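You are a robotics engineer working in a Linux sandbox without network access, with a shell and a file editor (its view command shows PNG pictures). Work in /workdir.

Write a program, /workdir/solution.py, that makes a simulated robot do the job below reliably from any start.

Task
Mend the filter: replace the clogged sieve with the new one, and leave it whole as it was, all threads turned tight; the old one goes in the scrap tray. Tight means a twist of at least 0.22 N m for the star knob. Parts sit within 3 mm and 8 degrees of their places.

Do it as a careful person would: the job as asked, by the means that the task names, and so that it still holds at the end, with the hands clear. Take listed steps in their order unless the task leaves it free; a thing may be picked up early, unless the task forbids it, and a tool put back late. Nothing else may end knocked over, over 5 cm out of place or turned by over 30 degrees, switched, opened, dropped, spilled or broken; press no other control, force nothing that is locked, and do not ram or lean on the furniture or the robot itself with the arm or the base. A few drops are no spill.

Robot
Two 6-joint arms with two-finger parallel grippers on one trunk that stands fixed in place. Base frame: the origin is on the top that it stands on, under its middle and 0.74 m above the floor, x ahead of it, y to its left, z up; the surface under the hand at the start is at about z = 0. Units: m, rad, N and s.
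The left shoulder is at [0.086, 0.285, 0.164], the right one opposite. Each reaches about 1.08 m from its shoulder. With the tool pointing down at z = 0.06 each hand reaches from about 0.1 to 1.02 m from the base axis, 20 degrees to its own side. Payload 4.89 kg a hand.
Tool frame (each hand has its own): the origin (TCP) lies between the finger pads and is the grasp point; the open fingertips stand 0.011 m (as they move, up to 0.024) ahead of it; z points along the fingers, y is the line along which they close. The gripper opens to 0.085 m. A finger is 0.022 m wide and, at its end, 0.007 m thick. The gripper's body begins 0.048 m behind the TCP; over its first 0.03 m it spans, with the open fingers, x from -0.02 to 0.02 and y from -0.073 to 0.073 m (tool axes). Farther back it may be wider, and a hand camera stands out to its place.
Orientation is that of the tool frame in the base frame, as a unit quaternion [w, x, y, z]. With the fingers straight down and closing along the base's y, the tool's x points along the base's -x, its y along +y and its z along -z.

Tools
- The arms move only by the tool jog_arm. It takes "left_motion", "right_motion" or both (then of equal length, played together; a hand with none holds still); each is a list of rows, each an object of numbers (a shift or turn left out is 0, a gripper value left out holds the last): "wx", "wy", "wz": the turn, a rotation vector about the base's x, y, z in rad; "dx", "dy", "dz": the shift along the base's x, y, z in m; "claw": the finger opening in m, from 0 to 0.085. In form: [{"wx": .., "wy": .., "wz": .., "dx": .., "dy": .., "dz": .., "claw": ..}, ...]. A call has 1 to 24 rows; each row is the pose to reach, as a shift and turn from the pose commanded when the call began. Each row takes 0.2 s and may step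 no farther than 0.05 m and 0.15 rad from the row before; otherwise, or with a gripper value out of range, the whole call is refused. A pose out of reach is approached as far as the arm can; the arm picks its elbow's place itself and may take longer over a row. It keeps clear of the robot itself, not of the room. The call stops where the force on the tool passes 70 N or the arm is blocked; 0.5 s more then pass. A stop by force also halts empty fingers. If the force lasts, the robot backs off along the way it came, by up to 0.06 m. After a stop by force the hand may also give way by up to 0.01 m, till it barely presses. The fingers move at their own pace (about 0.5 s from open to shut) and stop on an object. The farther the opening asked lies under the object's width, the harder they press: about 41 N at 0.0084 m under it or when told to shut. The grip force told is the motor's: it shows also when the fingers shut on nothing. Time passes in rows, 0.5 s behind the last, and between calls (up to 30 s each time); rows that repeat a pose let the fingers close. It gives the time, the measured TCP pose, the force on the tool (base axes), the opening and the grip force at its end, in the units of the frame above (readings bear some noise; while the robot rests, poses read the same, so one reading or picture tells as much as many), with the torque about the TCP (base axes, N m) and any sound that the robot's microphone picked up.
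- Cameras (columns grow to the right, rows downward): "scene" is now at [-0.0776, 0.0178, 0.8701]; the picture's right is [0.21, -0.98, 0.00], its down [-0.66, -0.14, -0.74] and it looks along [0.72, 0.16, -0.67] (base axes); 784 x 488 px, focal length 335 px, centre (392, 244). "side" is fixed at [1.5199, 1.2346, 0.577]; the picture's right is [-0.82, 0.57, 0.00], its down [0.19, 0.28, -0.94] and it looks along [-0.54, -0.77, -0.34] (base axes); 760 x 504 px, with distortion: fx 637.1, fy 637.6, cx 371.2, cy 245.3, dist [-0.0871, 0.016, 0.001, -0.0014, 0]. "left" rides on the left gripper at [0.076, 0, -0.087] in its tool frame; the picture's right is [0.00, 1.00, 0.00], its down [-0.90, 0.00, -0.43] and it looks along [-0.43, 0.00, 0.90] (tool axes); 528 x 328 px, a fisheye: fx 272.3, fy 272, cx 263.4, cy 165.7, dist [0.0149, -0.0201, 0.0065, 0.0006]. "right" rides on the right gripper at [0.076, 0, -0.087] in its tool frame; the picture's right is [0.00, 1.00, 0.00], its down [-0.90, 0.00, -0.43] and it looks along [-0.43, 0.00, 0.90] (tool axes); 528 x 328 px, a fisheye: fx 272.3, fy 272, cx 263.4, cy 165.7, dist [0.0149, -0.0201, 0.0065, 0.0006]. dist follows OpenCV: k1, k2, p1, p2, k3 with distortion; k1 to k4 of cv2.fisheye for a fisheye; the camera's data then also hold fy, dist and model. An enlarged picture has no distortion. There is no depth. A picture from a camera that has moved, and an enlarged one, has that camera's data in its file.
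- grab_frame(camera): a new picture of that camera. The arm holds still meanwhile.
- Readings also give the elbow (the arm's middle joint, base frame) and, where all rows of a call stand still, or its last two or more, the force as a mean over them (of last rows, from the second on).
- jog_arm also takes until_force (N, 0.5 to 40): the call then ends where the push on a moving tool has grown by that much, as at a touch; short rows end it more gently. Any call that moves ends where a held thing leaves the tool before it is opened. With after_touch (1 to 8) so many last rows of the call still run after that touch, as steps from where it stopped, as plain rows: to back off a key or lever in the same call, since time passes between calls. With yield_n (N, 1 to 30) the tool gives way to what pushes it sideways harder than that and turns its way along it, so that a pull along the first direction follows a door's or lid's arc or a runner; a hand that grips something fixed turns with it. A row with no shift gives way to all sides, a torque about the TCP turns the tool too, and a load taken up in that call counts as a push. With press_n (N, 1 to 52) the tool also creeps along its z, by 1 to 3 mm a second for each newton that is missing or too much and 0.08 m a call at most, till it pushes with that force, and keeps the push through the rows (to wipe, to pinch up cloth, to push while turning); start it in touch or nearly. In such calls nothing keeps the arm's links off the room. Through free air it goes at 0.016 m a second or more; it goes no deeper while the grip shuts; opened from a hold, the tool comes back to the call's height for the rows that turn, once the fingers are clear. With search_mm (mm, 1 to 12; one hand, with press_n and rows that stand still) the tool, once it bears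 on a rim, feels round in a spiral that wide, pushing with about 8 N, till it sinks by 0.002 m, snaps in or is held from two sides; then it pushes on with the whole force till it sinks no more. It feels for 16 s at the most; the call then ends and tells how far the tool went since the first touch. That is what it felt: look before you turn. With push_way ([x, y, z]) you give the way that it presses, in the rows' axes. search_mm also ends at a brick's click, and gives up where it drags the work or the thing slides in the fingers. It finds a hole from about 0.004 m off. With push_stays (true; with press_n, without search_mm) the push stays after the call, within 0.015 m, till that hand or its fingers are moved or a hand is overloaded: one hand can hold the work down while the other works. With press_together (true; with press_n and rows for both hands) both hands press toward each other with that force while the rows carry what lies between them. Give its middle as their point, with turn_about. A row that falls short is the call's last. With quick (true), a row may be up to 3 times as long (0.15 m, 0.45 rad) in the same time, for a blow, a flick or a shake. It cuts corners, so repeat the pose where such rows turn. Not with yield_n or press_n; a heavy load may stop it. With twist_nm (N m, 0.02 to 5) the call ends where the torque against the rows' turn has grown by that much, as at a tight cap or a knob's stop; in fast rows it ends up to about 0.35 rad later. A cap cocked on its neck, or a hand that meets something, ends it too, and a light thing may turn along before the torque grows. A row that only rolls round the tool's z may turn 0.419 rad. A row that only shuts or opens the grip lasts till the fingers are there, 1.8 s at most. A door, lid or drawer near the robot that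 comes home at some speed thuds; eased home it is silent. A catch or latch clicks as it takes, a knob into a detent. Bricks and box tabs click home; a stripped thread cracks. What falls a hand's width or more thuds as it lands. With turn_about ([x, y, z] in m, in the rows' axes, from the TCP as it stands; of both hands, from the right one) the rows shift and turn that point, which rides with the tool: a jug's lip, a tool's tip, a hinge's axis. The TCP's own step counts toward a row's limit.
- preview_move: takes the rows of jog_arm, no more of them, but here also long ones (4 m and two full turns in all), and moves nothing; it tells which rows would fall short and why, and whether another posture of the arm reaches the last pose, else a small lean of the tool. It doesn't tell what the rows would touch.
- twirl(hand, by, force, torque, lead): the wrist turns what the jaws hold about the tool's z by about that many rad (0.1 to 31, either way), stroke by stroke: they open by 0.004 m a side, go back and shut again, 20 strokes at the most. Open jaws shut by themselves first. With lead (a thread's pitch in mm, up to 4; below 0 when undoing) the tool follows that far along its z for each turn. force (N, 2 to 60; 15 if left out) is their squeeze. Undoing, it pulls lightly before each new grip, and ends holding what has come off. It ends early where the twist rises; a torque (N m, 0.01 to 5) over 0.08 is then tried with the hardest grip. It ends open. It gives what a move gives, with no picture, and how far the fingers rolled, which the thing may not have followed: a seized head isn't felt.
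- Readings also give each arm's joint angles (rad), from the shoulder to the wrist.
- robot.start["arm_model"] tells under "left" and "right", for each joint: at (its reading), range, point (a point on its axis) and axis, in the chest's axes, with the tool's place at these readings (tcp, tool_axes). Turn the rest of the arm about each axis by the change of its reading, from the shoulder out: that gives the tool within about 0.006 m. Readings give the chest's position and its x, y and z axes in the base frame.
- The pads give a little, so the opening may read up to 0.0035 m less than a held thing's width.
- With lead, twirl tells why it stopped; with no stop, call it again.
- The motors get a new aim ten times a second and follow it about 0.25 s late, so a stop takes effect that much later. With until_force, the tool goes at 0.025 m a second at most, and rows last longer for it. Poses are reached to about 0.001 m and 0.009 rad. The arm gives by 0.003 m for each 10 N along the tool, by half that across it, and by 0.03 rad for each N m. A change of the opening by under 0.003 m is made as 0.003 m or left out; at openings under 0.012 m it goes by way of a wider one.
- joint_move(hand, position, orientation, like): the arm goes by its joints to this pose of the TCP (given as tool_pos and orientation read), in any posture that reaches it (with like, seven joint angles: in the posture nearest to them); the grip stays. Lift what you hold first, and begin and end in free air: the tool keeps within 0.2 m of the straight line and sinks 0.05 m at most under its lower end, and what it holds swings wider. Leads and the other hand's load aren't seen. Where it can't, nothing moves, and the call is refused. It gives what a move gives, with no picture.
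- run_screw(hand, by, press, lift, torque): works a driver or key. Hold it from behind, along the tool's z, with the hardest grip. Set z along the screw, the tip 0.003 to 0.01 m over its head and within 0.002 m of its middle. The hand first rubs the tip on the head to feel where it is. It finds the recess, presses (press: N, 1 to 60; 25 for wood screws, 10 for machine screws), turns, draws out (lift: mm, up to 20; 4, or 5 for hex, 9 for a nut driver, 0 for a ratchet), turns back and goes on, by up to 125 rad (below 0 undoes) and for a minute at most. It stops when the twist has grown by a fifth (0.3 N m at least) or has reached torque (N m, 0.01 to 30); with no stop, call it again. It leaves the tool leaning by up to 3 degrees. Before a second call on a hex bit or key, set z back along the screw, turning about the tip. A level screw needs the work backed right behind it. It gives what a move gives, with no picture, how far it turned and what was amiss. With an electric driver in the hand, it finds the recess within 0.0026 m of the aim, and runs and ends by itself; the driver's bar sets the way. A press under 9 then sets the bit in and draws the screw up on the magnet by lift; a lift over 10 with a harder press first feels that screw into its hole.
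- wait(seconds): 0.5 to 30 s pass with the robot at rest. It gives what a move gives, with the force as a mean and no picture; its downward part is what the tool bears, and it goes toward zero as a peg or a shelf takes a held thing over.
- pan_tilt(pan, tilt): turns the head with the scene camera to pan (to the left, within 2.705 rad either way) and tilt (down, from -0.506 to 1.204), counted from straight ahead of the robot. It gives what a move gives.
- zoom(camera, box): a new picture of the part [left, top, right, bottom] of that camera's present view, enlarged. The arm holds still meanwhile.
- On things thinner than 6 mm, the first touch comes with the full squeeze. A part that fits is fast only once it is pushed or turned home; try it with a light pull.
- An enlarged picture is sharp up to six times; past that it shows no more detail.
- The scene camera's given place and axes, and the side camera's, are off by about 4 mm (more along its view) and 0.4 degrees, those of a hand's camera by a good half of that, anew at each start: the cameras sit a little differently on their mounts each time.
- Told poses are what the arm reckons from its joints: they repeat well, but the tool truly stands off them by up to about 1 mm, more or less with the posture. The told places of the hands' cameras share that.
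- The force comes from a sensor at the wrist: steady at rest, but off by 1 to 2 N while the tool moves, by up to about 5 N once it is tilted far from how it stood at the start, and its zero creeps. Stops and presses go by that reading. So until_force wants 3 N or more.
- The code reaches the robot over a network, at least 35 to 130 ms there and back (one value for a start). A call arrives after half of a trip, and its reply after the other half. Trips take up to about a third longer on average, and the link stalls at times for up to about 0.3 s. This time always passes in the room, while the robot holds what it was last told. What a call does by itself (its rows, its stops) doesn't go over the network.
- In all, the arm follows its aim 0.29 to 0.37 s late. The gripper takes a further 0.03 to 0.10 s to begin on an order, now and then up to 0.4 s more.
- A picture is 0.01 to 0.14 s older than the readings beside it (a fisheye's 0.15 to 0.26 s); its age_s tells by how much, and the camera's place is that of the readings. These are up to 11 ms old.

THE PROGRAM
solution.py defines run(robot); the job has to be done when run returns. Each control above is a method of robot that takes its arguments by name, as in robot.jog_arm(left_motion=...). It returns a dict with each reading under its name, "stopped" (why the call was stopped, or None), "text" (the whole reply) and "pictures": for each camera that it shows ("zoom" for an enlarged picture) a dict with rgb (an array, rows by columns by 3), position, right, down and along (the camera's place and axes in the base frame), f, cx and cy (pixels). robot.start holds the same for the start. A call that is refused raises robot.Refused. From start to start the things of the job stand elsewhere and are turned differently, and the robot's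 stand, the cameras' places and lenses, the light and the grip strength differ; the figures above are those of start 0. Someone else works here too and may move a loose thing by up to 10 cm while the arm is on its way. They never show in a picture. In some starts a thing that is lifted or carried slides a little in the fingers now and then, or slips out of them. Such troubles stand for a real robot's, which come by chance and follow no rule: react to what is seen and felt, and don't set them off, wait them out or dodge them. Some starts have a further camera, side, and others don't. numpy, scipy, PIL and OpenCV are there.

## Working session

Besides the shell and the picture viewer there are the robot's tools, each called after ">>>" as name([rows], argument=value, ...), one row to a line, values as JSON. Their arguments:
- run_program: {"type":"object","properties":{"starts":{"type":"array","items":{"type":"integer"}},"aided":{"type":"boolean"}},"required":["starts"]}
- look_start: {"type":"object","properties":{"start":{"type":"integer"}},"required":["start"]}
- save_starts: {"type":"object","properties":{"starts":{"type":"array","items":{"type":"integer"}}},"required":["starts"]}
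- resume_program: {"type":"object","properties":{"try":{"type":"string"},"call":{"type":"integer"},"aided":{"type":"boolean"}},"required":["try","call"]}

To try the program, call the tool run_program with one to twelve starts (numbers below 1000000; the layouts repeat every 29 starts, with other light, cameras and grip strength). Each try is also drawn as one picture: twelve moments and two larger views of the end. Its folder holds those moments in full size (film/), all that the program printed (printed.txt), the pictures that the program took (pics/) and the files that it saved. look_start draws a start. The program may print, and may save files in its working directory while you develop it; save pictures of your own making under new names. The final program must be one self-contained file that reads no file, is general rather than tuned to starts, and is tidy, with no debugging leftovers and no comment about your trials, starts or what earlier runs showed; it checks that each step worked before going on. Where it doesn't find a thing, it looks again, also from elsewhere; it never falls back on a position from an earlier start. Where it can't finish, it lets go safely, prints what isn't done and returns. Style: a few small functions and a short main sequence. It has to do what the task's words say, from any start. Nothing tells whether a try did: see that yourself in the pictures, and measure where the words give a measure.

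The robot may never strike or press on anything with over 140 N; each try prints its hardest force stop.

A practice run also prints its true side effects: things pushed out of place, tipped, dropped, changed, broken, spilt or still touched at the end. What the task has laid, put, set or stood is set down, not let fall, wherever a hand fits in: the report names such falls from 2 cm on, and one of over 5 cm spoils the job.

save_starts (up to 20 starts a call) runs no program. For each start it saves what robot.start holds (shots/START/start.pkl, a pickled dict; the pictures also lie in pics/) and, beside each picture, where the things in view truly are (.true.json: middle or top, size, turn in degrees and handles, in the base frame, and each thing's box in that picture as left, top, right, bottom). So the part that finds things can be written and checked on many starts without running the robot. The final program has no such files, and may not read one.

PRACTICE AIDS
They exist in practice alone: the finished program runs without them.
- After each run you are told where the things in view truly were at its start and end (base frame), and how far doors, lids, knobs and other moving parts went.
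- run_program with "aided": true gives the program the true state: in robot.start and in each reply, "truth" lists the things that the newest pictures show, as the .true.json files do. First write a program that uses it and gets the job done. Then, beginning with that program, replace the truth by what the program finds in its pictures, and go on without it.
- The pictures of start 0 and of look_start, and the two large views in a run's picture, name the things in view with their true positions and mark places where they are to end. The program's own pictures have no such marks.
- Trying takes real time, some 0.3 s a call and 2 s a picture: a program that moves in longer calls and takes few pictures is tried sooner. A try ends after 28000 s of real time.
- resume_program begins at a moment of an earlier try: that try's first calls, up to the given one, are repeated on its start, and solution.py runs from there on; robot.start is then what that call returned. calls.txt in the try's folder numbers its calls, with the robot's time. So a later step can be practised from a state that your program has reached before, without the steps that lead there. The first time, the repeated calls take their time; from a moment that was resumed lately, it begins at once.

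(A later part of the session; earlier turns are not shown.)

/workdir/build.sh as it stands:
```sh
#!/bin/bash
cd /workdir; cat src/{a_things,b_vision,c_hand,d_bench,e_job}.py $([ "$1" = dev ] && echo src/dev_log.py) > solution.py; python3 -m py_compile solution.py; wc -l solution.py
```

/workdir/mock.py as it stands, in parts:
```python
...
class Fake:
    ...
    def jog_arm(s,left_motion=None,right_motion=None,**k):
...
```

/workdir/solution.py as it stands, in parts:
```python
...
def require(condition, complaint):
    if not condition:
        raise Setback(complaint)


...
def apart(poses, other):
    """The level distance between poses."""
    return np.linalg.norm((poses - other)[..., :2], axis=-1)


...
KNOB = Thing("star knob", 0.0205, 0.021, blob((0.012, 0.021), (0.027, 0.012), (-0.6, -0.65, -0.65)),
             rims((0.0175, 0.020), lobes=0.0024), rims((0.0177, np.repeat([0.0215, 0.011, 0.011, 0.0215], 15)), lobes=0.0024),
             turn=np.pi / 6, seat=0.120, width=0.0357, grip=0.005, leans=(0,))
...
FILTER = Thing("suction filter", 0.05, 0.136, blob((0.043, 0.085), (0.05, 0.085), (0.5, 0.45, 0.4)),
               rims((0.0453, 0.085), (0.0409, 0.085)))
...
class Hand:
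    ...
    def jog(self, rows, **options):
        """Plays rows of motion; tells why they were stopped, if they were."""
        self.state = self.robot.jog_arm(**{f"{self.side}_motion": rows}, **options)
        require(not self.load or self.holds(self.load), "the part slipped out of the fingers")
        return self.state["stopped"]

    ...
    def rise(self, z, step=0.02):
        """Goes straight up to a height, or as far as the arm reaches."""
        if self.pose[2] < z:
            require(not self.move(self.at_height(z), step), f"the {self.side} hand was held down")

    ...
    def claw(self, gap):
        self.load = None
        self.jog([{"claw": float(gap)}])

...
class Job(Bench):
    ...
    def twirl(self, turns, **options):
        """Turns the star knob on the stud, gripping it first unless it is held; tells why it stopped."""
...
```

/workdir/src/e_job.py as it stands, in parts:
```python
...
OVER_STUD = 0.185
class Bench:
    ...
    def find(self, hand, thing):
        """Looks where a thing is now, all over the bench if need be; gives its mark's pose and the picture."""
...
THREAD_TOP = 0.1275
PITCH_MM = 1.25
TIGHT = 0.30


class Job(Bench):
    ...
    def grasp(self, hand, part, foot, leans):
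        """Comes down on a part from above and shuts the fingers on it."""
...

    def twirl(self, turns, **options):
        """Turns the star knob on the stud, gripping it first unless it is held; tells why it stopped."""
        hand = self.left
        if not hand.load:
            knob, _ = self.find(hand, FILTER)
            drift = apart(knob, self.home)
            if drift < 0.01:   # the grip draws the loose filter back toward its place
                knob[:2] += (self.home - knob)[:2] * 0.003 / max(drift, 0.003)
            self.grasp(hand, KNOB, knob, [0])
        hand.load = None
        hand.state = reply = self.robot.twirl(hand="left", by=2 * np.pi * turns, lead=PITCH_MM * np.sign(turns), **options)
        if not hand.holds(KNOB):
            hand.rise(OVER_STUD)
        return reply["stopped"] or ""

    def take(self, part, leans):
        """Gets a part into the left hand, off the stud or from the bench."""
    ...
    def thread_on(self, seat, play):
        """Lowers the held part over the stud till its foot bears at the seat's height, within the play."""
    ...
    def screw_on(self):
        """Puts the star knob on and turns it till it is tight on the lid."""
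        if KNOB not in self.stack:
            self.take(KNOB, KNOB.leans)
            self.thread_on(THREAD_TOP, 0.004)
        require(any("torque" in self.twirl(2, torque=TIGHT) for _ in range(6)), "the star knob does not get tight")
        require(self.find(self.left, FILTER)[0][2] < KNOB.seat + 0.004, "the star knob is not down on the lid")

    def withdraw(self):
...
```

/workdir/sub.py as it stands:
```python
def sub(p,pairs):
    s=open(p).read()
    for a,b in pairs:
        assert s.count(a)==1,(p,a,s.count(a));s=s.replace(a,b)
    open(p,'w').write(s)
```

>>> resume_program(try="023_start1001", call=246, aided=true)

```text
start 1001: the program ran to its end; ended at 982 s after 270 calls; force stops 0; side effects: none; picture: runs/025_start1001/film.png
truly, at the start (base frame, m): new sieve middle [0.843, 0.03, 0.026], turned -95.0 degrees; coarse strainer middle [0.86, 0.26, 0.075], turned 90.0 degrees; splash baffle middle [0.86, 0.26, 0.093], turned 90.0 degrees; filter lid middle [0.86, 0.26, 0.099], turned 90.0 degrees; star knob middle [0.86, 0.26, 0.131], turned 90.0 degrees; scrap tray top [0.971, 0.493, 0.004], turned 85.0 degrees; mask box middle [0.48, -0.24, 0.04], turned 94.0 degrees; leaflet middle [0.596, 0.169, 0.133], turned 72.0 degrees
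truly, at the end (base frame, m): new sieve middle [0.857, 0.261, 0.04], turned -97.0 degrees; coarse strainer middle [0.857, 0.261, 0.075], turned 90.0 degrees; splash baffle middle [0.858, 0.261, 0.093], turned 88.0 degrees; filter lid middle [0.858, 0.261, 0.099], turned 88.0 degrees; star knob middle [0.857, 0.26, 0.131], turned 80.0 degrees; clogged sieve middle [0.973, 0.493, 0.03], turned 130.0 degrees; scrap tray top [0.971, 0.493, 0.004], turned 85.0 degrees; suction filter middle [0.857, 0.26, 0.067], turned 88.0 degrees; leaflet middle [0.596, 0.169, 0.133], turned 72.0 degrees; scrap tray middle [0.971, 0.493, 0.014], turned 85.0 degrees; pumice tub middle [0.286, -0.51, 0.05], turned -70.0 degrees
9.0, 'lid': 87.0, 'knob': 61.0, 'filter': 86.0}
-1 11 -117.8 Mz 0.05 [-1.2  0.4  1.3] {'sieve': -99.0, 'lid': 86.0, 'knob': 60.0, 'filter': 85.0}
-1 12 -118.9 Mz 0.004 [-0.9  3.   1.2] {'sieve': -100.0, 'lid': 85.0, 'knob': 59.0, 'filter': 84.0}
-1 13 -119.8 Mz 0.094 [-3.3  0.3  1.8] {'sieve': -101.0, 'lid': 85.0, 'knob': 59.0, 'filter': 84.0}
1 0 -119.2 Mz -0.1 [-1.5  0.2  1.7] {'sieve': -101.0, 'lid': 85.0, 'knob': 59.0, 'filter': 84.0}
1 1 -118.1 Mz -0.061 [-2.   0.9  1.8] {'sieve': -101.0, 'lid': 85.0, 'knob': 60.0, 'filter': 84.0}
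1 2 -117.2 Mz -0.015 [-2.   1.6  1.8] {'sieve': -101.0, 'lid': 85.0, 'knob': 61.0, 'filter': 84.0}
1 3 -116.2 Mz -0.06 [-1.1  1.   1.8] {'sieve': -101.0, 'lid': 85.0, 'knob': 62.0, 'filter': 84.0}
1 4 -115.2 Mz -0.121 [-3.1  3.4  1.6] {'sieve': -100.0, 'lid': 85.0, 'knob': 63.0, 'filter': 84.0}
1 5 -114.2 Mz -0.101 [-2.5  1.   1.7] {'sieve': -100.0, 'lid': 85.0, 'knob': 64.0, 'filter': 84.0}
1 6 -113.3 Mz -0.071 [-0.6  1.   1.9] {'sieve': -100.0, 'lid': 85.0, 'knob': 65.0, 'filter': 84.0}
1 7 -112.0 Mz -0.063 [-1.8  0.8  1.1] {'sieve': -100.0, 'lid': 86.0, 'knob': 66.0, 'filter': 85.0}
1 8 -111.0 Mz -0.06 [-1.2  1.2  1.4] {'sieve': -99.0, 'lid': 86.0, 'knob': 67.0, 'filter': 85.0}
1 9 -110.1 Mz -0.036 [-3.6  1.5  2.6] {'sieve': -99.0, 'lid': 86.0, 'knob': 68.0, 'filter': 85.0}
1 10 -109.2 Mz -0.053 [-4.2 -0.3  1.4] {'sieve': -99.0, 'lid': 87.0, 'knob': 69.0, 'filter': 86.0}
1 11 -108.3 Mz -0.07 [-0.8  0.4  1.2] {'sieve': -99.0, 'lid': 87.0, 'knob': 70.0, 'filter': 86.0}
1 12 -107.1 Mz -0.108 [-0.9  0.3  1.3] {'sieve': -99.0, 'lid': 87.0, 'knob': 71.0, 'filter': 86.0}
1 13 -106.1 Mz -0.03 [-0.1  0.6  1.1] {'sieve': -99.0, 'lid': 87.0, 'knob': 72.0, 'filter': 86.0}
1 14 -105.1 Mz 0.027 [-0.1  0.8  2.3] {'sieve': -98.0, 'lid': 87.0, 'knob': 73.0, 'filter': 86.0}
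1 15 -104.1 Mz -0.04 [1.3 0.  1.4] {'sieve': -98.0, 'lid': 87.0, 'knob': 74.0, 'filter': 86.0}
1 16 -103.1 Mz 0.004 [-1.7  1.8  2. ] {'sieve': -98.0, 'lid': 88.0, 'knob': 75.0, 'filter': 87.0}
1 17 -102.1 Mz 0.109 [-3.6  1.9  1. ] {'sieve': -98.0, 'lid': 88.0, 'knob': 76.0, 'filter': 87.0}
1 18 -101.1 Mz 0.019 [-1.6  1.9  1.3] {'sieve': -98.0, 'lid': 88.0, 'knob': 77.0, 'filter': 87.0}
1 19 -99.9 Mz -0.031 [-4.4 -0.5  1.8] {'sieve': -97.0, 'lid': 88.0, 'knob': 78.0, 'filter': 87.0}
1 20 -98.9 Mz 0.069 [-0.5  1.7  1.1] {'sieve': -97.0, 'lid': 88.0, 'knob': 79.0, 'filter': 87.0}
1 21 -97.9 Mz 0.022 [1.5 1.2 0.9] {'sieve': -97.0, 'lid': 88.0, 'knob': 80.0, 'filter': 88.0}
```

```bash
cd /workdir && cp final_backup.py solution.py; cat $(ls -d runs/* | tail -1)/printed.txt
```

```text
t: 696.0
left_tool_pos: [0.858, 0.2603, 0.1465]
left_orientation: [-0.001, 0.809, 0.588, 0.003]
left_ft_force: [0.2, 0.3, 0.4]
left_mean force: [-0.06, 0.36, 0.11]
left_moment: [-0.03, 0.04, 0.02]
left_finger_gap: 0.054
left_grasp_force: 0.1
left_joint angles: [0.033, 0.834, 0.0, 0.894, 1.73, 1.574, -1.85]
left_elbow: [0.374, 0.403, 0.4491]
right_tool_pos: [0.45, -0.4498, 0.4483]
right_orientation: [0.0, 0.001, 1.0, 0.0]
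right_ft_force: [-0.2, 0.0, 0.4]
right_mean force: [-0.18, -0.09, 0.38]
right_moment: [0.03, -0.03, 0.0]
right_finger_gap: 0.0
right_grasp_force: 26.7
right_joint angles: [-0.426, -0.255, 0.0, 1.527, 1.272, 1.571, -0.424]
right_elbow: [-0.0349, -0.3691, 0.575]
chest position: [-0.0001, -0.0, 0.164]
chest axes: [[1.0, 0.0, 0.0], [0.0, 1.0, 0.0], [0.0, 0.0, 1.0]]
head pan, tilt: [0.23, 0.695]
fingers rolled: 0.0
strokes: 2
stopped: the twist at the wrist rose to the torque
open [-0.029  0.018  0.021] 0.006 [ 0.1  0.3 -0.1] {'sieve': -95.0, 'lid': 91.0, 'knob': 71.0, 'filter': 90.0}
grip [-0.158  0.056 -0.035] 0.045 [0.5 0.7 0.9] {'sieve': -95.0, 'lid': 91.0, 'knob': 71.0, 'filter': 90.0}
-1 0 -106.8 Mz 0.064 [ 1.5 -0.2  0.5] {'sieve': -95.0, 'lid': 91.0, 'knob': 71.0, 'filter': 90.0}
-1 1 -107.7 Mz 0.122 [-4.8 -0.2  1.3] {'sieve': -95.0, 'lid': 91.0, 'knob': 70.0, 'filter': 90.0}
-1 2 -108.9 Mz 0.105 [-0.6 -0.1  1.5] {'sieve': -95.0, 'lid': 90.0, 'knob': 69.0, 'filter': 90.0}
-1 3 -109.8 Mz 0.115 [-4.3  0.4  0.6] {'sieve': -95.0, 'lid': 90.0, 'knob': 68.0, 'filter': 89.0}
-1 4 -110.7 Mz 0.107 [-1.6 -0.1  1.3] {'sieve': -96.0, 'lid': 90.0, 'knob': 68.0, 'filter': 89.0}
-1 5 -111.7 Mz 0.215 [-0.   0.4  1.1] {'sieve': -96.0, 'lid': 90.0, 'knob': 67.0, 'filter': 89.0}
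-1 6 -112.8 Mz 0.119 [-4.3 -0.6  1.2] {'sieve': -96.0, 'lid': 89.0, 'knob': 66.0, 'filter': 88.0}
-1 7 -113.6 Mz 0.19 [-3.5  0.5  0.5] {'sieve': -96.0, 'lid': 89.0, 'knob': 65.0, 'filter': 88.0}
-1 8 -115.0 Mz 0.022 [-1.3 -0.1  1.2] {'sieve': -97.0, 'lid': 88.0, 'knob': 63.0, 'filter': 87.0}
-1 9 -116.0 Mz 0.007 [-0.9  0.1  1.8] {'sieve': -98.0, 'lid': 87.0, 'knob': 62.0, 'filter': 86.0}
-1 10 -116.8 Mz 0.095 [-2.6  0.5  1.1] {'sieve': -99.0, 'lid': 87.0, 'knob': 61.0, 'filter': 86.0}
-1 11 -117.8 Mz 0.05 [-1.2  0.4  1.3] {'sieve': -99.0, 'lid': 86.0, 'knob': 60.0, 'filter': 85.0}
-1 12 -118.9 Mz 0.004 [-0.9  3.   1.2] {'sieve': -100.0, 'lid': 85.0, 'knob': 59.0, 'filter': 84.0}
-1 13 -119.8 Mz 0.094 [-3.3  0.3  1.8] {'sieve': -101.0, 'lid': 85.0, 'knob': 59.0, 'filter': 84.0}
1 0 -119.2 Mz -0.1 [-1.5  0.2  1.7] {'sieve': -101.0, 'lid': 85.0, 'knob': 59.0, 'filter': 84.0}
1 1 -118.1 Mz -0.061 [-2.   0.9  1.8] {'sieve': -101.0, 'lid': 85.0, 'knob': 60.0, 'filter': 84.0}
1 2 -117.2 Mz -0.015 [-2.   1.6  1.8] {'sieve': -101.0, 'lid': 85.0, 'knob': 61.0, 'filter': 84.0}
1 3 -116.2 Mz -0.06 [-1.1  1.   1.8] {'sieve': -101.0, 'lid': 85.0, 'knob': 62.0, 'filter': 84.0}
1 4 -115.2 Mz -0.121 [-3.1  3.4  1.6] {'sieve': -100.0, 'lid': 85.0, 'knob': 63.0, 'filter': 84.0}
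1 5 -114.2 Mz -0.101 [-2.5  1.   1.7] {'sieve': -100.0, 'lid': 85.0, 'knob': 64.0, 'filter': 84.0}
1 6 -113.3 Mz -0.071 [-0.6  1.   1.9] {'sieve': -100.0, 'lid': 85.0, 'knob': 65.0, 'filter': 84.0}
1 7 -112.0 Mz -0.063 [-1.8  0.8  1.1] {'sieve': -100.0, 'lid': 86.0, 'knob': 66.0, 'filter': 85.0}
1 8 -111.0 Mz -0.06 [-1.2  1.2  1.4] {'sieve': -99.0, 'lid': 86.0, 'knob': 67.0, 'filter': 85.0}
1 9 -110.1 Mz -0.036 [-3.6  1.5  2.6] {'sieve': -99.0, 'lid': 86.0, 'knob': 68.0, 'filter': 85.0}
1 10 -109.2 Mz -0.053 [-4.2 -0.3  1.4] {'sieve': -99.0, 'lid': 87.0, 'knob': 69.0, 'filter': 86.0}
1 11 -108.3 Mz -0.07 [-0.8  0.4  1.2] {'sieve': -99.0, 'lid': 87.0, 'knob': 70.0, 'filter': 86.0}
1 12 -107.1 Mz -0.108 [-0.9  0.3  1.3] {'sieve': -99.0, 'lid': 87.0, 'knob': 71.0, 'filter': 86.0}
1 13 -106.1 Mz -0.03 [-0.1  0.6  1.1] {'sieve': -99.0, 'lid': 87.0, 'knob': 72.0, 'filter': 86.0}
1 14 -105.1 Mz 0.027 [-0.1  0.8  2.3] {'sieve': -98.0, 'lid': 87.0, 'knob': 73.0, 'filter': 86.0}
1 15 -104.1 Mz -0.04 [1.3 0.  1.4] {'sieve': -98.0, 'lid': 87.0, 'knob': 74.0, 'filter': 86.0}
1 16 -103.1 Mz 0.004 [-1.7  1.8  2. ] {'sieve': -98.0, 'lid': 88.0, 'knob': 75.0, 'filter': 87.0}
1 17 -102.1 Mz 0.109 [-3.6  1.9  1. ] {'sieve': -98.0, 'lid': 88.0, 'knob': 76.0, 'filter': 87.0}
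1 18 -101.1 Mz 0.019 [-1.6  1.9  1.3] {'sieve': -98.0, 'lid': 88.0, 'knob': 77.0, 'filter': 87.0}
1 19 -99.9 Mz -0.031 [-4.4 -0.5  1.8] {'sieve': -97.0, 'lid': 88.0, 'knob': 78.0, 'filter': 87.0}
1 20 -98.9 Mz 0.069 [-0.5  1.7  1.1] {'sieve': -97.0, 'lid': 88.0, 'knob': 79.0, 'filter': 87.0}
1 21 -97.9 Mz 0.022 [1.5 1.2 0.9] {'sieve': -97.0, 'lid': 88.0, 'knob': 80.0, 'filter': 88.0}
```

```bash
cd /workdir && cat > probes/p3.py <<'E'
import numpy as np
def yaws(r):
    return {t["name"].split()[-1]: t["yaw"] for t in r.get("truth") or [] if t["name"] in ("star knob","suction filter","filter lid")}
def run(robot):
    r=robot.wait(seconds=0.5)
    print([t for t in r["truth"] if t["name"] in ("star knob","suction filter")])
    print("start", yaws(r), np.degrees(r["left_joint angles"][6]).round(1))
    for X in (0.1,0.15,0.2,0.25,0.3,0.3,0.35,0.4,0.45,0.5,0.6,0.7,0.8,1.0,1.3):
        r=robot.twirl(hand="left",by=1.0,lead=1.25,torque=X)
        print(X, yaws(r), np.degrees(r["left_joint angles"][6]).round(1), r["fingers rolled"], r["strokes"], r["stopped"], [l for l in r["text"].splitlines() if "sound" in l or "hear" in l])
E
cp probes/p3.py solution.py
```

```text
(no output)
```

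>>> resume_program(try="023_start1001", call=237, aided=true)

```text
start 1001: the program ran to its end; ended at 859 s after 16 calls; force stops 0; side effects: none; picture: runs/026_start1001/film.png
truly, at the start (base frame, m): new sieve middle [0.843, 0.03, 0.026], turned -95.0 degrees; coarse strainer middle [0.86, 0.26, 0.075], turned 90.0 degrees; splash baffle middle [0.86, 0.26, 0.093], turned 90.0 degrees; filter lid middle [0.86, 0.26, 0.099], turned 90.0 degrees; star knob middle [0.86, 0.26, 0.131], turned 90.0 degrees; scrap tray top [0.971, 0.493, 0.004], turned 85.0 degrees; mask box middle [0.48, -0.24, 0.04], turned 94.0 degrees; leaflet middle [0.596, 0.169, 0.133], turned 72.0 degrees
truly, at the end (base frame, m): new sieve middle [0.845, 0.266, 0.04], turned 157.0 degrees; coarse strainer middle [0.845, 0.266, 0.075], turned -16.0 degrees; splash baffle middle [0.845, 0.266, 0.093], turned -18.0 degrees; filter lid middle [0.845, 0.266, 0.099], turned -17.0 degrees; star knob middle [0.844, 0.267, 0.13], turned -64.0 degrees; clogged sieve middle [0.973, 0.493, 0.03], turned 130.0 degrees; scrap tray top [0.971, 0.493, 0.004], turned 85.0 degrees; suction filter middle [0.844, 0.267, 0.067], turned -18.0 degrees; leaflet middle [0.596, 0.169, 0.133], turned 72.0 degrees; scrap tray middle [0.971, 0.493, 0.014], turned 85.0 degrees; pumice tub middle [0.286, -0.51, 0.05], turned -70.0 degrees
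[{'name': 'star knob', 'centre': [0.858, 0.26, 0.131], 'size': [0.041, 0.036, 0.021], 'yaw': 81.0, 'tilt': 0, 'foot_top_z': [0.12, 0.141]}, {'name': 'suction filter', 'centre': [0.858, 0.26, 0.067], 'size': [0.16, 0.124, 0.134], 'yaw': 90.0, 'tilt': 0, 'foot_top_z': [0.0, 0.134]}]
start {'lid': 91.0, 'knob': 81.0, 'filter': 90.0} -97.7
0.1 {'lid': 91.0, 'knob': 80.0, 'filter': 90.0} -97.3 0.0 2 the twist at the wrist rose to the torque asked for []
0.15 {'lid': 91.0, 'knob': 79.0, 'filter': 90.0} -97.7 0.0 2 the twist at the wrist rose to the torque asked for []
0.2 {'lid': 91.0, 'knob': 76.0, 'filter': 90.0} -99.7 0.0 2 the twist at the wrist rose to the torque asked for []
0.25 {'lid': 91.0, 'knob': 74.0, 'filter': 90.0} -102.3 0.0 2 the twist at the wrist rose to the torque asked for []
0.3 {'lid': 91.0, 'knob': 71.0, 'filter': 90.0} -106.2 0.0 2 the twist at the wrist rose to the torque asked for []
0.3 {'lid': 92.0, 'knob': 69.0, 'filter': 91.0} -108.0 0.0 2 the twist at the wrist rose to the torque asked for []
0.35 {'lid': 92.0, 'knob': 66.0, 'filter': 91.0} -110.5 0.0 2 the twist at the wrist rose to the torque asked for []
0.4 {'lid': 93.0, 'knob': 64.0, 'filter': 92.0} -112.5 0.0 2 the twist at the wrist rose to the torque asked for []
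0.45 {'lid': 93.0, 'knob': 62.0, 'filter': 92.0} -115.1 0.0 2 the twist at the wrist rose to the torque asked for []
0.5 {'lid': 94.0, 'knob': 60.0, 'filter': 93.0} -117.3 0.0 2 the twist at the wrist rose to the torque asked for []
0.6 {'lid': 95.0, 'knob': 57.0, 'filter': 94.0} -119.6 0.0 2 the twist at the wrist rose to the torque asked for []
0.7 {'lid': 92.0, 'knob': 54.0, 'filter': 91.0} -122.8 0.0 2 the twist at the wrist rose to the torque asked for []
0.8 {'lid': 86.0, 'knob': 47.0, 'filter': 85.0} -130.2 0.07 2 the twist at the wrist rose to the torque asked for []
1.0 {'lid': 38.0, 'knob': -8.0, 'filter': 37.0} -142.7 0.995 1 None []
1.3 {'lid': -17.0, 'knob': -64.0, 'filter': -18.0} -144.8 0.995 1 None []
```

```bash
cd /workdir && cp final_backup.py solution.py; cat $(ls -d runs/* | tail -1)/printed.txt
```

```text
[{'name': 'star knob', 'centre': [0.858, 0.26, 0.131], 'size': [0.041, 0.036, 0.021], 'yaw': 81.0, 'tilt': 0, 'foot_top_z': [0.12, 0.141]}, {'name': 'suction filter', 'centre': [0.858, 0.26, 0.067], 'size': [0.16, 0.124, 0.134], 'yaw': 90.0, 'tilt': 0, 'foot_top_z': [0.0, 0.134]}]
start {'lid': 91.0, 'knob': 81.0, 'filter': 90.0} -97.7
0.1 {'lid': 91.0, 'knob': 80.0, 'filter': 90.0} -97.3 0.0 2 the twist at the wrist rose to the torque asked for []
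0.15 {'lid': 91.0, 'knob': 79.0, 'filter': 90.0} -97.7 0.0 2 the twist at the wrist rose to the torque asked for []
0.2 {'lid': 91.0, 'knob': 76.0, 'filter': 90.0} -99.7 0.0 2 the twist at the wrist rose to the torque asked for []
0.25 {'lid': 91.0, 'knob': 74.0, 'filter': 90.0} -102.3 0.0 2 the twist at the wrist rose to the torque asked for []
0.3 {'lid': 91.0, 'knob': 71.0, 'filter': 90.0} -106.2 0.0 2 the twist at the wrist rose to the torque asked for []
0.3 {'lid': 92.0, 'knob': 69.0, 'filter': 91.0} -108.0 0.0 2 the twist at the wrist rose to the torque asked for []
0.35 {'lid': 92.0, 'knob': 66.0, 'filter': 91.0} -110.5 0.0 2 the twist at the wrist rose to the torque asked for []
0.4 {'lid': 93.0, 'knob': 64.0, 'filter': 92.0} -112.5 0.0 2 the twist at the wrist rose to the torque asked for []
0.45 {'lid': 93.0, 'knob': 62.0, 'filter': 92.0} -115.1 0.0 2 the twist at the wrist rose to the torque asked for []
0.5 {'lid': 94.0, 'knob': 60.0, 'filter': 93.0} -117.3 0.0 2 the twist at the wrist rose to the torque asked for []
0.6 {'lid': 95.0, 'knob': 57.0, 'filter': 94.0} -119.6 0.0 2 the twist at the wrist rose to the torque asked for []
0.7 {'lid': 92.0, 'knob': 54.0, 'filter': 91.0} -122.8 0.0 2 the twist at the wrist rose to the torque asked for []
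0.8 {'lid': 86.0, 'knob': 47.0, 'filter': 85.0} -130.2 0.07 2 the twist at the wrist rose to the torque asked for []
1.0 {'lid': 38.0, 'knob': -8.0, 'filter': 37.0} -142.7 0.995 1 None []
1.3 {'lid': -17.0, 'knob': -64.0, 'filter': -18.0} -144.8 0.995 1 None []
```

```bash
cd /workdir && cat > probes/p4.py <<'E'
import numpy as np
def rel(r):
    y={t["name"]: t["yaw"] for t in r["truth"]}
    return (y["star knob"]-y["suction filter"]+180)%360-180, y["suction filter"]
def run(robot):
    r=robot.wait(seconds=0.5)
    print("start", rel(r))
    for X in (0.1,0.2,0.3,0.4,0.45,0.5,0.6,0.3,0.45):
        r=robot.twirl(hand="left",by=-np.pi/3,lead=-1.25)
        a=rel(r), r["stopped"]
        r=robot.twirl(hand="left",by=3.0,lead=1.25,torque=X)
        print(X, "loose", a, "tight", rel(r), r["fingers rolled"], r["strokes"], r["stopped"], [k for k in r if k not in robot.start])
E
cp probes/p4.py solution.py
```

```text
(no output)
```

>>> resume_program(try="023_start1001", call=237, aided=true)

```text
start 1001: the program ran to its end; ended at 915 s after 19 calls; force stops 0; side effects: none; picture: runs/027_start1001/film.png
truly, at the start (base frame, m): new sieve middle [0.843, 0.03, 0.026], turned -95.0 degrees; coarse strainer middle [0.86, 0.26, 0.075], turned 90.0 degrees; splash baffle middle [0.86, 0.26, 0.093], turned 90.0 degrees; filter lid middle [0.86, 0.26, 0.099], turned 90.0 degrees; star knob middle [0.86, 0.26, 0.131], turned 90.0 degrees; scrap tray top [0.971, 0.493, 0.004], turned 85.0 degrees; mask box middle [0.48, -0.24, 0.04], turned 94.0 degrees; leaflet middle [0.596, 0.169, 0.133], turned 72.0 degrees
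truly, at the end (base frame, m): new sieve middle [0.849, 0.258, 0.04], turned -130.0 degrees; coarse strainer middle [0.849, 0.258, 0.075], turned 59.0 degrees; splash baffle middle [0.849, 0.258, 0.093], turned 57.0 degrees; filter lid middle [0.849, 0.258, 0.099], turned 56.0 degrees; star knob middle [0.848, 0.258, 0.13], turned 11.0 degrees; clogged sieve middle [0.973, 0.493, 0.03], turned 130.0 degrees; scrap tray top [0.971, 0.493, 0.004], turned 85.0 degrees; suction filter middle [0.848, 0.258, 0.067], turned 55.0 degrees; leaflet middle [0.596, 0.169, 0.133], turned 72.0 degrees; scrap tray middle [0.971, 0.493, 0.014], turned 85.0 degrees; pumice tub middle [0.286, -0.51, 0.05], turned -70.0 degrees
start (-9.0, 90.0)
0.1 loose ((51.0, 90.0), None) tight (-7.0, 90.0) 0.681 2 the twist at the wrist rose to the torque asked for []
0.2 loose ((52.0, 91.0), None) tight (-19.0, 91.0) 1.065 3 the twist at the wrist rose to the torque asked for []
0.3 loose ((41.0, 92.0), None) tight (-31.0, 86.0) 0.995 2 the twist at the wrist rose to the torque asked for []
0.4 loose ((13.0, 86.0), None) tight (-25.0, 86.0) 0.489 2 the twist at the wrist rose to the torque asked for []
0.45 loose ((36.0, 86.0), None) tight (-24.0, 86.0) 0.785 2 the twist at the wrist rose to the torque asked for []
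0.5 loose ((36.0, 86.0), None) tight (-50.0, 39.0) 2.217 3 the twist at the wrist rose to the torque asked for []
0.6 loose ((-19.0, 69.0), None) tight (-31.0, 70.0) 0.0 2 the twist at the wrist rose to the torque asked for []
0.3 loose ((28.0, 72.0), None) tight (-21.0, 72.0) 0.681 2 the twist at the wrist rose to the torque asked for []
0.45 loose ((39.0, 72.0), None) tight (-44.0, 55.0) 1.065 3 the twist at the wrist rose to the torque asked for []
```

```bash
cd /workdir && cp final_backup.py solution.py; cat $(ls -d runs/* | tail -1)/printed.txt | head -3 >/dev/null
```

```text
(no output)
```

```bash
cd /workdir && cat > probes/p5.py <<'E'
import numpy as np
def rel(r):
    y={t["name"]: t["yaw"] for t in r["truth"]}
    return (y["star knob"]-y["suction filter"]+180)%360-180, y["suction filter"]
def run(robot):
    r=robot.jog_arm(left_motion=[{"claw":0.0}])
    print("start", rel(r))
    for X in (0.1,0.2,0.3,0.4,0.5,0.6,0.7,0.2,0.3,0.4,0.5,0.6):
        back=np.radians(4-rel(r)[0])
        r=robot.jog_arm(left_motion=[{"wz":float(back*(i+1)/8)} for i in range(8)])
        a=rel(r); j=r["left_joint angles"][6]; m=r["left_moment"][2]
        r=robot.jog_arm(left_motion=[{"wz":-0.035*(i+1)} for i in range(24)], twist_nm=X)
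        print(X, "loose", a, m, "tight", rel(r), "hand", round(np.degrees(r["left_joint angles"][6]-j),1), r["left_moment"][2], r["left_ft_force"], (r["stopped"] or "")[:70])
    robot.jog_arm(left_motion=[{"claw":0.054}])
E
cp probes/p5.py solution.py; grep -n twirl runs/023_start1001/calls.txt | head -3; sed -n 20,34p runs/023_start1001/calls.txt
```

```text
32:32 100.0 s twirl
41:41 170.6 s twirl
50:50 240.7 s twirl
20 27.7 s zoom
21 33.5 s jog_arm
22 35.2 s jog_arm
23 36.0 s jog_arm
24 36.1 s zoom
25 38.2 s jog_arm
26 39.1 s jog_arm
27 39.2 s zoom
28 40.8 s jog_arm
29 41.9 s jog_arm
30 44.1 s jog_arm
31 45.8 s jog_arm
32 100.0 s twirl
33 101.1 s jog_arm
34 102.3 s jog_arm
```

>>> resume_program(try="023_start1001", call=237, aided=true)

```text
start 1001: the program ran to its end; ended at 762 s after 26 calls; force stops 0; side effects: none; picture: runs/028_start1001/film.png
truly, at the start (base frame, m): new sieve middle [0.843, 0.03, 0.026], turned -95.0 degrees; coarse strainer middle [0.86, 0.26, 0.075], turned 90.0 degrees; splash baffle middle [0.86, 0.26, 0.093], turned 90.0 degrees; filter lid middle [0.86, 0.26, 0.099], turned 90.0 degrees; star knob middle [0.86, 0.26, 0.131], turned 90.0 degrees; scrap tray top [0.971, 0.493, 0.004], turned 85.0 degrees; mask box middle [0.48, -0.24, 0.04], turned 94.0 degrees; leaflet middle [0.596, 0.169, 0.133], turned 72.0 degrees
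truly, at the end (base frame, m): new sieve middle [0.854, 0.263, 0.04], turned -108.0 degrees; coarse strainer middle [0.854, 0.263, 0.075], turned 80.0 degrees; splash baffle middle [0.854, 0.262, 0.093], turned 77.0 degrees; filter lid middle [0.854, 0.262, 0.099], turned 78.0 degrees; star knob middle [0.854, 0.262, 0.131], turned 48.0 degrees; clogged sieve middle [0.973, 0.493, 0.03], turned 130.0 degrees; scrap tray top [0.971, 0.493, 0.004], turned 85.0 degrees; suction filter middle [0.854, 0.262, 0.067], turned 77.0 degrees; leaflet middle [0.596, 0.169, 0.133], turned 72.0 degrees; scrap tray middle [0.971, 0.493, 0.014], turned 85.0 degrees; pumice tub middle [0.286, -0.51, 0.05], turned -70.0 degrees
start (-9.0, 90.0)
0.1 loose (3.0, 90.0) -0.02 tight (-5.0, 90.0) hand -7.8 -0.04 [1.1, 0.5, 0.2] stopped in row 5 (left hand): the torque grew by the amount asked; the
0.2 loose (4.0, 90.0) -0.01 tight (-11.0, 90.0) hand -15.1 -0.06 [-3.4, 1.6, 2.3] stopped in row 9 (left hand): the torque grew by the amount asked; the
0.3 loose (4.0, 90.0) -0.01 tight (-16.0, 89.0) hand -21.2 -0.19 [-2.7, 0.3, 1.8] stopped in row 12 (left hand): the torque grew by the amount asked; th
0.4 loose (4.0, 90.0) 0.0 tight (-21.0, 89.0) hand -25.8 -0.29 [2.4, 0.0, 0.4] stopped in row 15 (left hand): the torque grew by the amount asked; th
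0.5 loose (5.0, 89.0) 0.0 tight (-25.0, 87.0) hand -32.0 -0.18 [1.7, 0.3, 0.3] stopped in row 17 (left hand): the torque grew by the amount asked; th
0.6 loose (4.0, 87.0) 0.0 tight (-29.0, 84.0) hand -36.9 -0.36 [-1.1, 1.5, 0.8] stopped in row 20 (left hand): the torque grew by the amount asked; th
0.7 loose (3.0, 85.0) 0.0 tight (-33.0, 81.0) hand -40.7 -0.34 [3.2, 0.4, 1.1] stopped in row 22 (left hand): the torque grew by the amount asked; th
0.2 loose (5.0, 81.0) 0.02 tight (-10.0, 81.0) hand -14.8 -0.11 [0.5, 0.7, 1.4] stopped in row 8 (left hand): the torque grew by the amount asked; the
0.3 loose (4.0, 81.0) -0.01 tight (-16.0, 81.0) hand -19.8 -0.24 [-0.9, 0.2, -0.5] stopped in row 12 (left hand): the torque grew by the amount asked; th
0.4 loose (5.0, 81.0) 0.01 tight (-21.0, 80.0) hand -26.6 -0.22 [-2.2, -0.1, 1.8] stopped in row 15 (left hand): the torque grew by the amount asked; th
0.5 loose (4.0, 80.0) 0.01 tight (-25.0, 79.0) hand -30.1 -0.25 [-1.6, 0.4, 1.6] stopped in row 16 (left hand): the torque grew by the amount asked; th
0.6 loose (5.0, 79.0) 0.01 tight (-29.0, 77.0) hand -35.8 -0.52 [0.4, 0.7, 0.5] stopped in row 20 (left hand): the torque grew by the amount asked; th
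```

```bash
cd /workdir && cp final_backup.py solution.py; cat $(ls -d runs/* | tail -1)/printed.txt | head -5
```

```text
start (-9.0, 90.0)
0.1 loose (3.0, 90.0) -0.02 tight (-5.0, 90.0) hand -7.8 -0.04 [1.1, 0.5, 0.2] stopped in row 5 (left hand): the torque grew by the amount asked; the
0.2 loose (4.0, 90.0) -0.01 tight (-11.0, 90.0) hand -15.1 -0.06 [-3.4, 1.6, 2.3] stopped in row 9 (left hand): the torque grew by the amount asked; the
0.3 loose (4.0, 90.0) -0.01 tight (-16.0, 89.0) hand -21.2 -0.19 [-2.7, 0.3, 1.8] stopped in row 12 (left hand): the torque grew by the amount asked; th
0.4 loose (4.0, 90.0) 0.0 tight (-21.0, 89.0) hand -25.8 -0.29 [2.4, 0.0, 0.4] stopped in row 15 (left hand): the torque grew by the amount asked; th
```

```bash
cd /workdir && python3 - <<'E'
from sub import sub
sub('src/e_job.py',[
('''    def twirl(self, turns, **options):
        """Turns the star knob on the stud, gripping it first unless it is held; tells why it stopped."""
        hand = self.left
        if not hand.load:
            knob, _ = self.find(hand, FILTER)
            drift = apart(knob, self.home)
            if drift < 0.01:   # the grip draws the loose filter back toward its place
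                knob[:2] += (self.home - knob)[:2] * 0.003 / max(drift, 0.003)
            self.grasp(hand, KNOB, knob, [0])
''','''    def grip_knob(self):
        """Takes hold of the star knob on the stud."""
        knob, _ = self.find(self.left, FILTER)
        drift = apart(knob, self.home)
        if drift < 0.01:   # the grip draws the loose filter back toward its place
            knob[:2] += (self.home - knob)[:2] * 0.003 / max(drift, 0.003)
        self.grasp(self.left, KNOB, knob, [0])

    def twirl(self, turns, **options):
        """Turns the star knob on the stud, gripping it first unless it is held; tells why it stopped."""
        hand = self.left
        if not hand.load:
            self.grip_knob()
'''),
('''        """Puts the star knob on and turns it till it is tight on the lid."""
        if KNOB not in self.stack:
            self.take(KNOB, KNOB.leans)
            self.thread_on(THREAD_TOP, 0.004)
        require(any("torque" in self.twirl(2, torque=TIGHT) for _ in range(6)), "the star knob does not get tight")
        require(self.find(self.left, FILTER)[0][2] < KNOB.seat + 0.004, "the star knob is not down on the lid")
''','''        """Puts the star knob on, runs it down on the lid and turns it tight slowly, so that the twist is felt truly."""
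        hand = self.left
        if KNOB not in self.stack:
            self.take(KNOB, KNOB.leans)
            self.thread_on(THREAD_TOP, 0.004)
        require(any("torque" in self.twirl(2, torque=SNUG) for _ in range(6)), "the star knob does not run down")
        self.grip_knob()
        stop = hand.jog([{"wz": -0.035 * row} for row in range(1, 16)], twist_nm=TIGHT) or ""
        hand.claw(KNOB.width + 0.015)
        hand.rise(OVER_STUD)
        require("torque" in stop, "the star knob does not get tight")
        require(self.find(hand, FILTER)[0][2] < KNOB.seat + 0.004, "the star knob is not down on the lid")
'''),
("TIGHT = 0.30\n","SNUG, TIGHT = 0.3, 0.45   # N m at the wrist\n")])
E
cat > probes/p6.py <<'E'
import numpy as np
def rel(r):
    y={t["name"]: t["yaw"] for t in r["truth"]}
    return (y["star knob"]-y["suction filter"]+180)%360-180, y["suction filter"]
def run(robot):
    r=robot.jog_arm(left_motion=[{"claw":0.0}])
    print("start", rel(r))
    for X in (0.1,0.2,0.3,0.45,0.6):
        back=np.radians(32-rel(r)[0])
        r=robot.jog_arm(left_motion=[{"wz":float(back*(i+1)/16)} for i in range(16)])
        a=rel(r)
        r=robot.jog_arm(left_motion=[{"wz":-0.035*(i+1)} for i in range(24)], twist_nm=X)
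        print(X, "loose", a, "tight", rel(r), r["left_moment"][2], r["stopped"])
    robot.jog_arm(left_motion=[{"claw":0.054}])
E
cp probes/p6.py solution.py
```

```text
(no output)
```

>>> resume_program(try="023_start1001", call=31, aided=true)

```text
start 1001: the program ran to its end; ended at 98 s after 12 calls; force stops 0; side effects: none; picture: runs/029_start1001/film.png
truly, at the start (base frame, m): new sieve middle [0.843, 0.03, 0.026], turned -95.0 degrees; coarse strainer middle [0.86, 0.26, 0.075], turned 90.0 degrees; splash baffle middle [0.86, 0.26, 0.093], turned 90.0 degrees; filter lid middle [0.86, 0.26, 0.099], turned 90.0 degrees; star knob middle [0.86, 0.26, 0.131], turned 90.0 degrees; scrap tray top [0.971, 0.493, 0.004], turned 85.0 degrees; mask box middle [0.48, -0.24, 0.04], turned 94.0 degrees; leaflet middle [0.596, 0.169, 0.133], turned 72.0 degrees
truly, at the end (base frame, m): new sieve middle [0.843, 0.03, 0.026], turned -95.0 degrees; coarse strainer middle [0.859, 0.26, 0.075], turned 88.0 degrees; splash baffle middle [0.859, 0.26, 0.093], turned 88.0 degrees; filter lid middle [0.859, 0.26, 0.099], turned 88.0 degrees; star knob middle [0.859, 0.26, 0.131], turned 73.0 degrees; scrap tray top [0.971, 0.493, 0.004], turned 85.0 degrees; suction filter middle [0.859, 0.26, 0.067], turned 88.0 degrees; leaflet middle [0.596, 0.169, 0.133], turned 72.0 degrees; scrap tray middle [0.971, 0.493, 0.014], turned 85.0 degrees; pumice tub middle [0.286, -0.51, 0.05], turned -70.0 degrees
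start (0.0, 90.0)
0.1 loose (32.0, 90.0) tight (4.0, 90.0) -0.06 stopped in row 15 (left hand): the torque grew by the amount asked; the commanded pose is now the measured one
0.2 loose (32.0, 90.0) tight (-3.0, 90.0) -0.03 stopped in row 19 (left hand): the torque grew by the amount asked; the commanded pose is now the measured one
0.3 loose (32.0, 90.0) tight (-8.0, 90.0) -0.15 stopped in row 21 (left hand): the torque grew by the amount asked; the commanded pose is now the measured one
0.45 loose (32.0, 90.0) tight (-14.0, 89.0) 0.34 None
0.6 loose (30.0, 90.0) tight (-15.0, 88.0) 0.19 None
```

```bash
cd /workdir && ./build.sh; cat src/dev_log.py
```

```text
755 solution.py

# ======== development only
import pickle, sys, traceback, time
np.set_printoptions(precision=4, suppress=True, linewidth=200)
class Proxy:
    def __init__(s, robot):
        s.r = robot; s.start = robot.start; s.Refused = robot.Refused; s.n = 0; s.truth = {}; s.recs = []; s.f = open('log.txt', 'w'); s.t = 0
        s.note(robot.start)
    def note(s, r):
        s.seen = {t['name']: t for t in r.get('truth', [])}
        s.truth.update(s.seen)
    def log(s, *a): print(s.n, '%.0f' % s.t, *a, file=s.f, flush=True)
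    def __getattr__(s, name):
        def call(**k):
            r = getattr(s.r, name)(**k); s.n += 1; s.t = r.get('t', s.t)
            if r.get('pictures'): s.note(r)
            if name in ('jog_arm', 'twirl', 'wait'):
                h = 'right' if 'right_motion' in k else 'left'
                ex = {a: b for a, b in r.items() if a not in ('stopped', 'text', 't', 'pictures', 'truth', 'chest position', 'chest axes', 'head pan, tilt') and not a.startswith(('left_', 'right_', 'stopped in')) and 'allow' not in a}
                rv = Rotation.from_matrix(Rotation.from_quat(np.roll(r[h + '_orientation'], -1)).as_matrix() @ DOWN).as_euler('ZYX')
                st = (r['stopped'] or '').replace('the force on the tool changed by as much as was asked', 'TOUCH').split('; the commanded')[0].replace('stopped in ', '')
                s.log('SEARCH' if 'search_mm' in k else name[:3], h[0], len(k.get(h + '_motion', [])), np.array(r[h + '_tool_pos']), rv.round(3), r[h + '_ft_force'], r[h + '_moment'][2], r[h + '_finger_gap'], st, ex or '')
            return r
        return call
def traced(cls, names):
    for name in names:
        def wrap(f, name):
            def g(s, *a, **k):
                P.log('>>', name, *[x.name for x in a if isinstance(x, Thing)])
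                return f(s, *a, **k)
            return g
        setattr(cls, name, wrap(getattr(cls, name), name))
traced(Job, 'survey scan calibrate bring_near set_aside park take scrap fit screw_on pick grasp thread_on set_down recover let_go in_tray'.split())
_view, _locate, _match, _held, _run, _require, _lower = Hand.view, locate, match, Job.held_foot, run, require, Hand.lower
def view(s, *a, **k):
    v = _view(s, *a, **k); v.n = P.n
    P.recs.append(dict(kind='view', n=v.n, side=s.side, pose=s.pose, frame=s.frame, mount=s.mount.copy(), load=s.load and s.load.name, truth=dict(P.truth), seen=list(P.seen), gap=s.read('finger_gap')))
    return v
Hand.view = view
SC = []
def match(*a):
    p, s = _match(*a); SC.append(round(float(s), 2)); return p, s
def true(th):
    t = P.seen.get(th.name)
    if t: return np.array([*t.get('top', t.get('centre'))[:2], 0 if th in (FILTER, TRAY) else t['centre'][2] - th.height / 2]), t.get('tilt')
def locate(v, th, guess):
    if SC: P.log('other scores', SC)
    SC.clear(); p = _locate(v, th, guess); T = true(th)
    P.recs.append(dict(kind='measure', n=v.n, thing=th.name, guess=guess, found=p, scores=list(SC)))
    P.log('LOC', th.name, p, SC, 'moved %.0f' % (1000 * apart(p, guess)) if p is not None else '', *(['err', ((p[:3] - T[0]) * 1000).round(1), 'tilt', T[1]] if T and p is not None else ['true', T] if T else []))
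    SC.clear(); return p
def held(s, v):
    th = s.left.load; P.recs.append(dict(kind='held', n=v.n, thing=th.name)); p = _held(s, v); T = true(th); h = s.left
    P.log('HELD', th.name, (((p[:3] + [0, 0, th.height] - h.pose[:3]) @ h.frame + [0, 0, th.grip + .008 * abs(h.lean)]) * 1000).round(1), SC, *(['err', (((p[:3] - T[0]) @ axes(p)) * 1000).round(1), 'tilt', T[1]] if T else []))
    SC.clear(); return p
Job.held_foot = held
def lower(s, goal, gently=0.0):
    r = _lower(s, goal, gently); P.log('low %.1f' % (r * 1000), gently); return r
Hand.lower = lower
_init = Setback.__init__
def init(s, m): P.log('SETBACK', m); _init(s, m)
Setback.__init__ = init
def run(robot):
    global P
    P = Proxy(robot)
    try: _run(P)
    except Exception as e:
        P.log(traceback.format_exc()); print('CRASH', P.n, repr(e))
    P.log('other scores', SC)
    pickle.dump(P.recs, open('recs.pkl', 'wb'))
```

```bash
cd /workdir && ./build.sh dev
```

```text
825 solution.py
```

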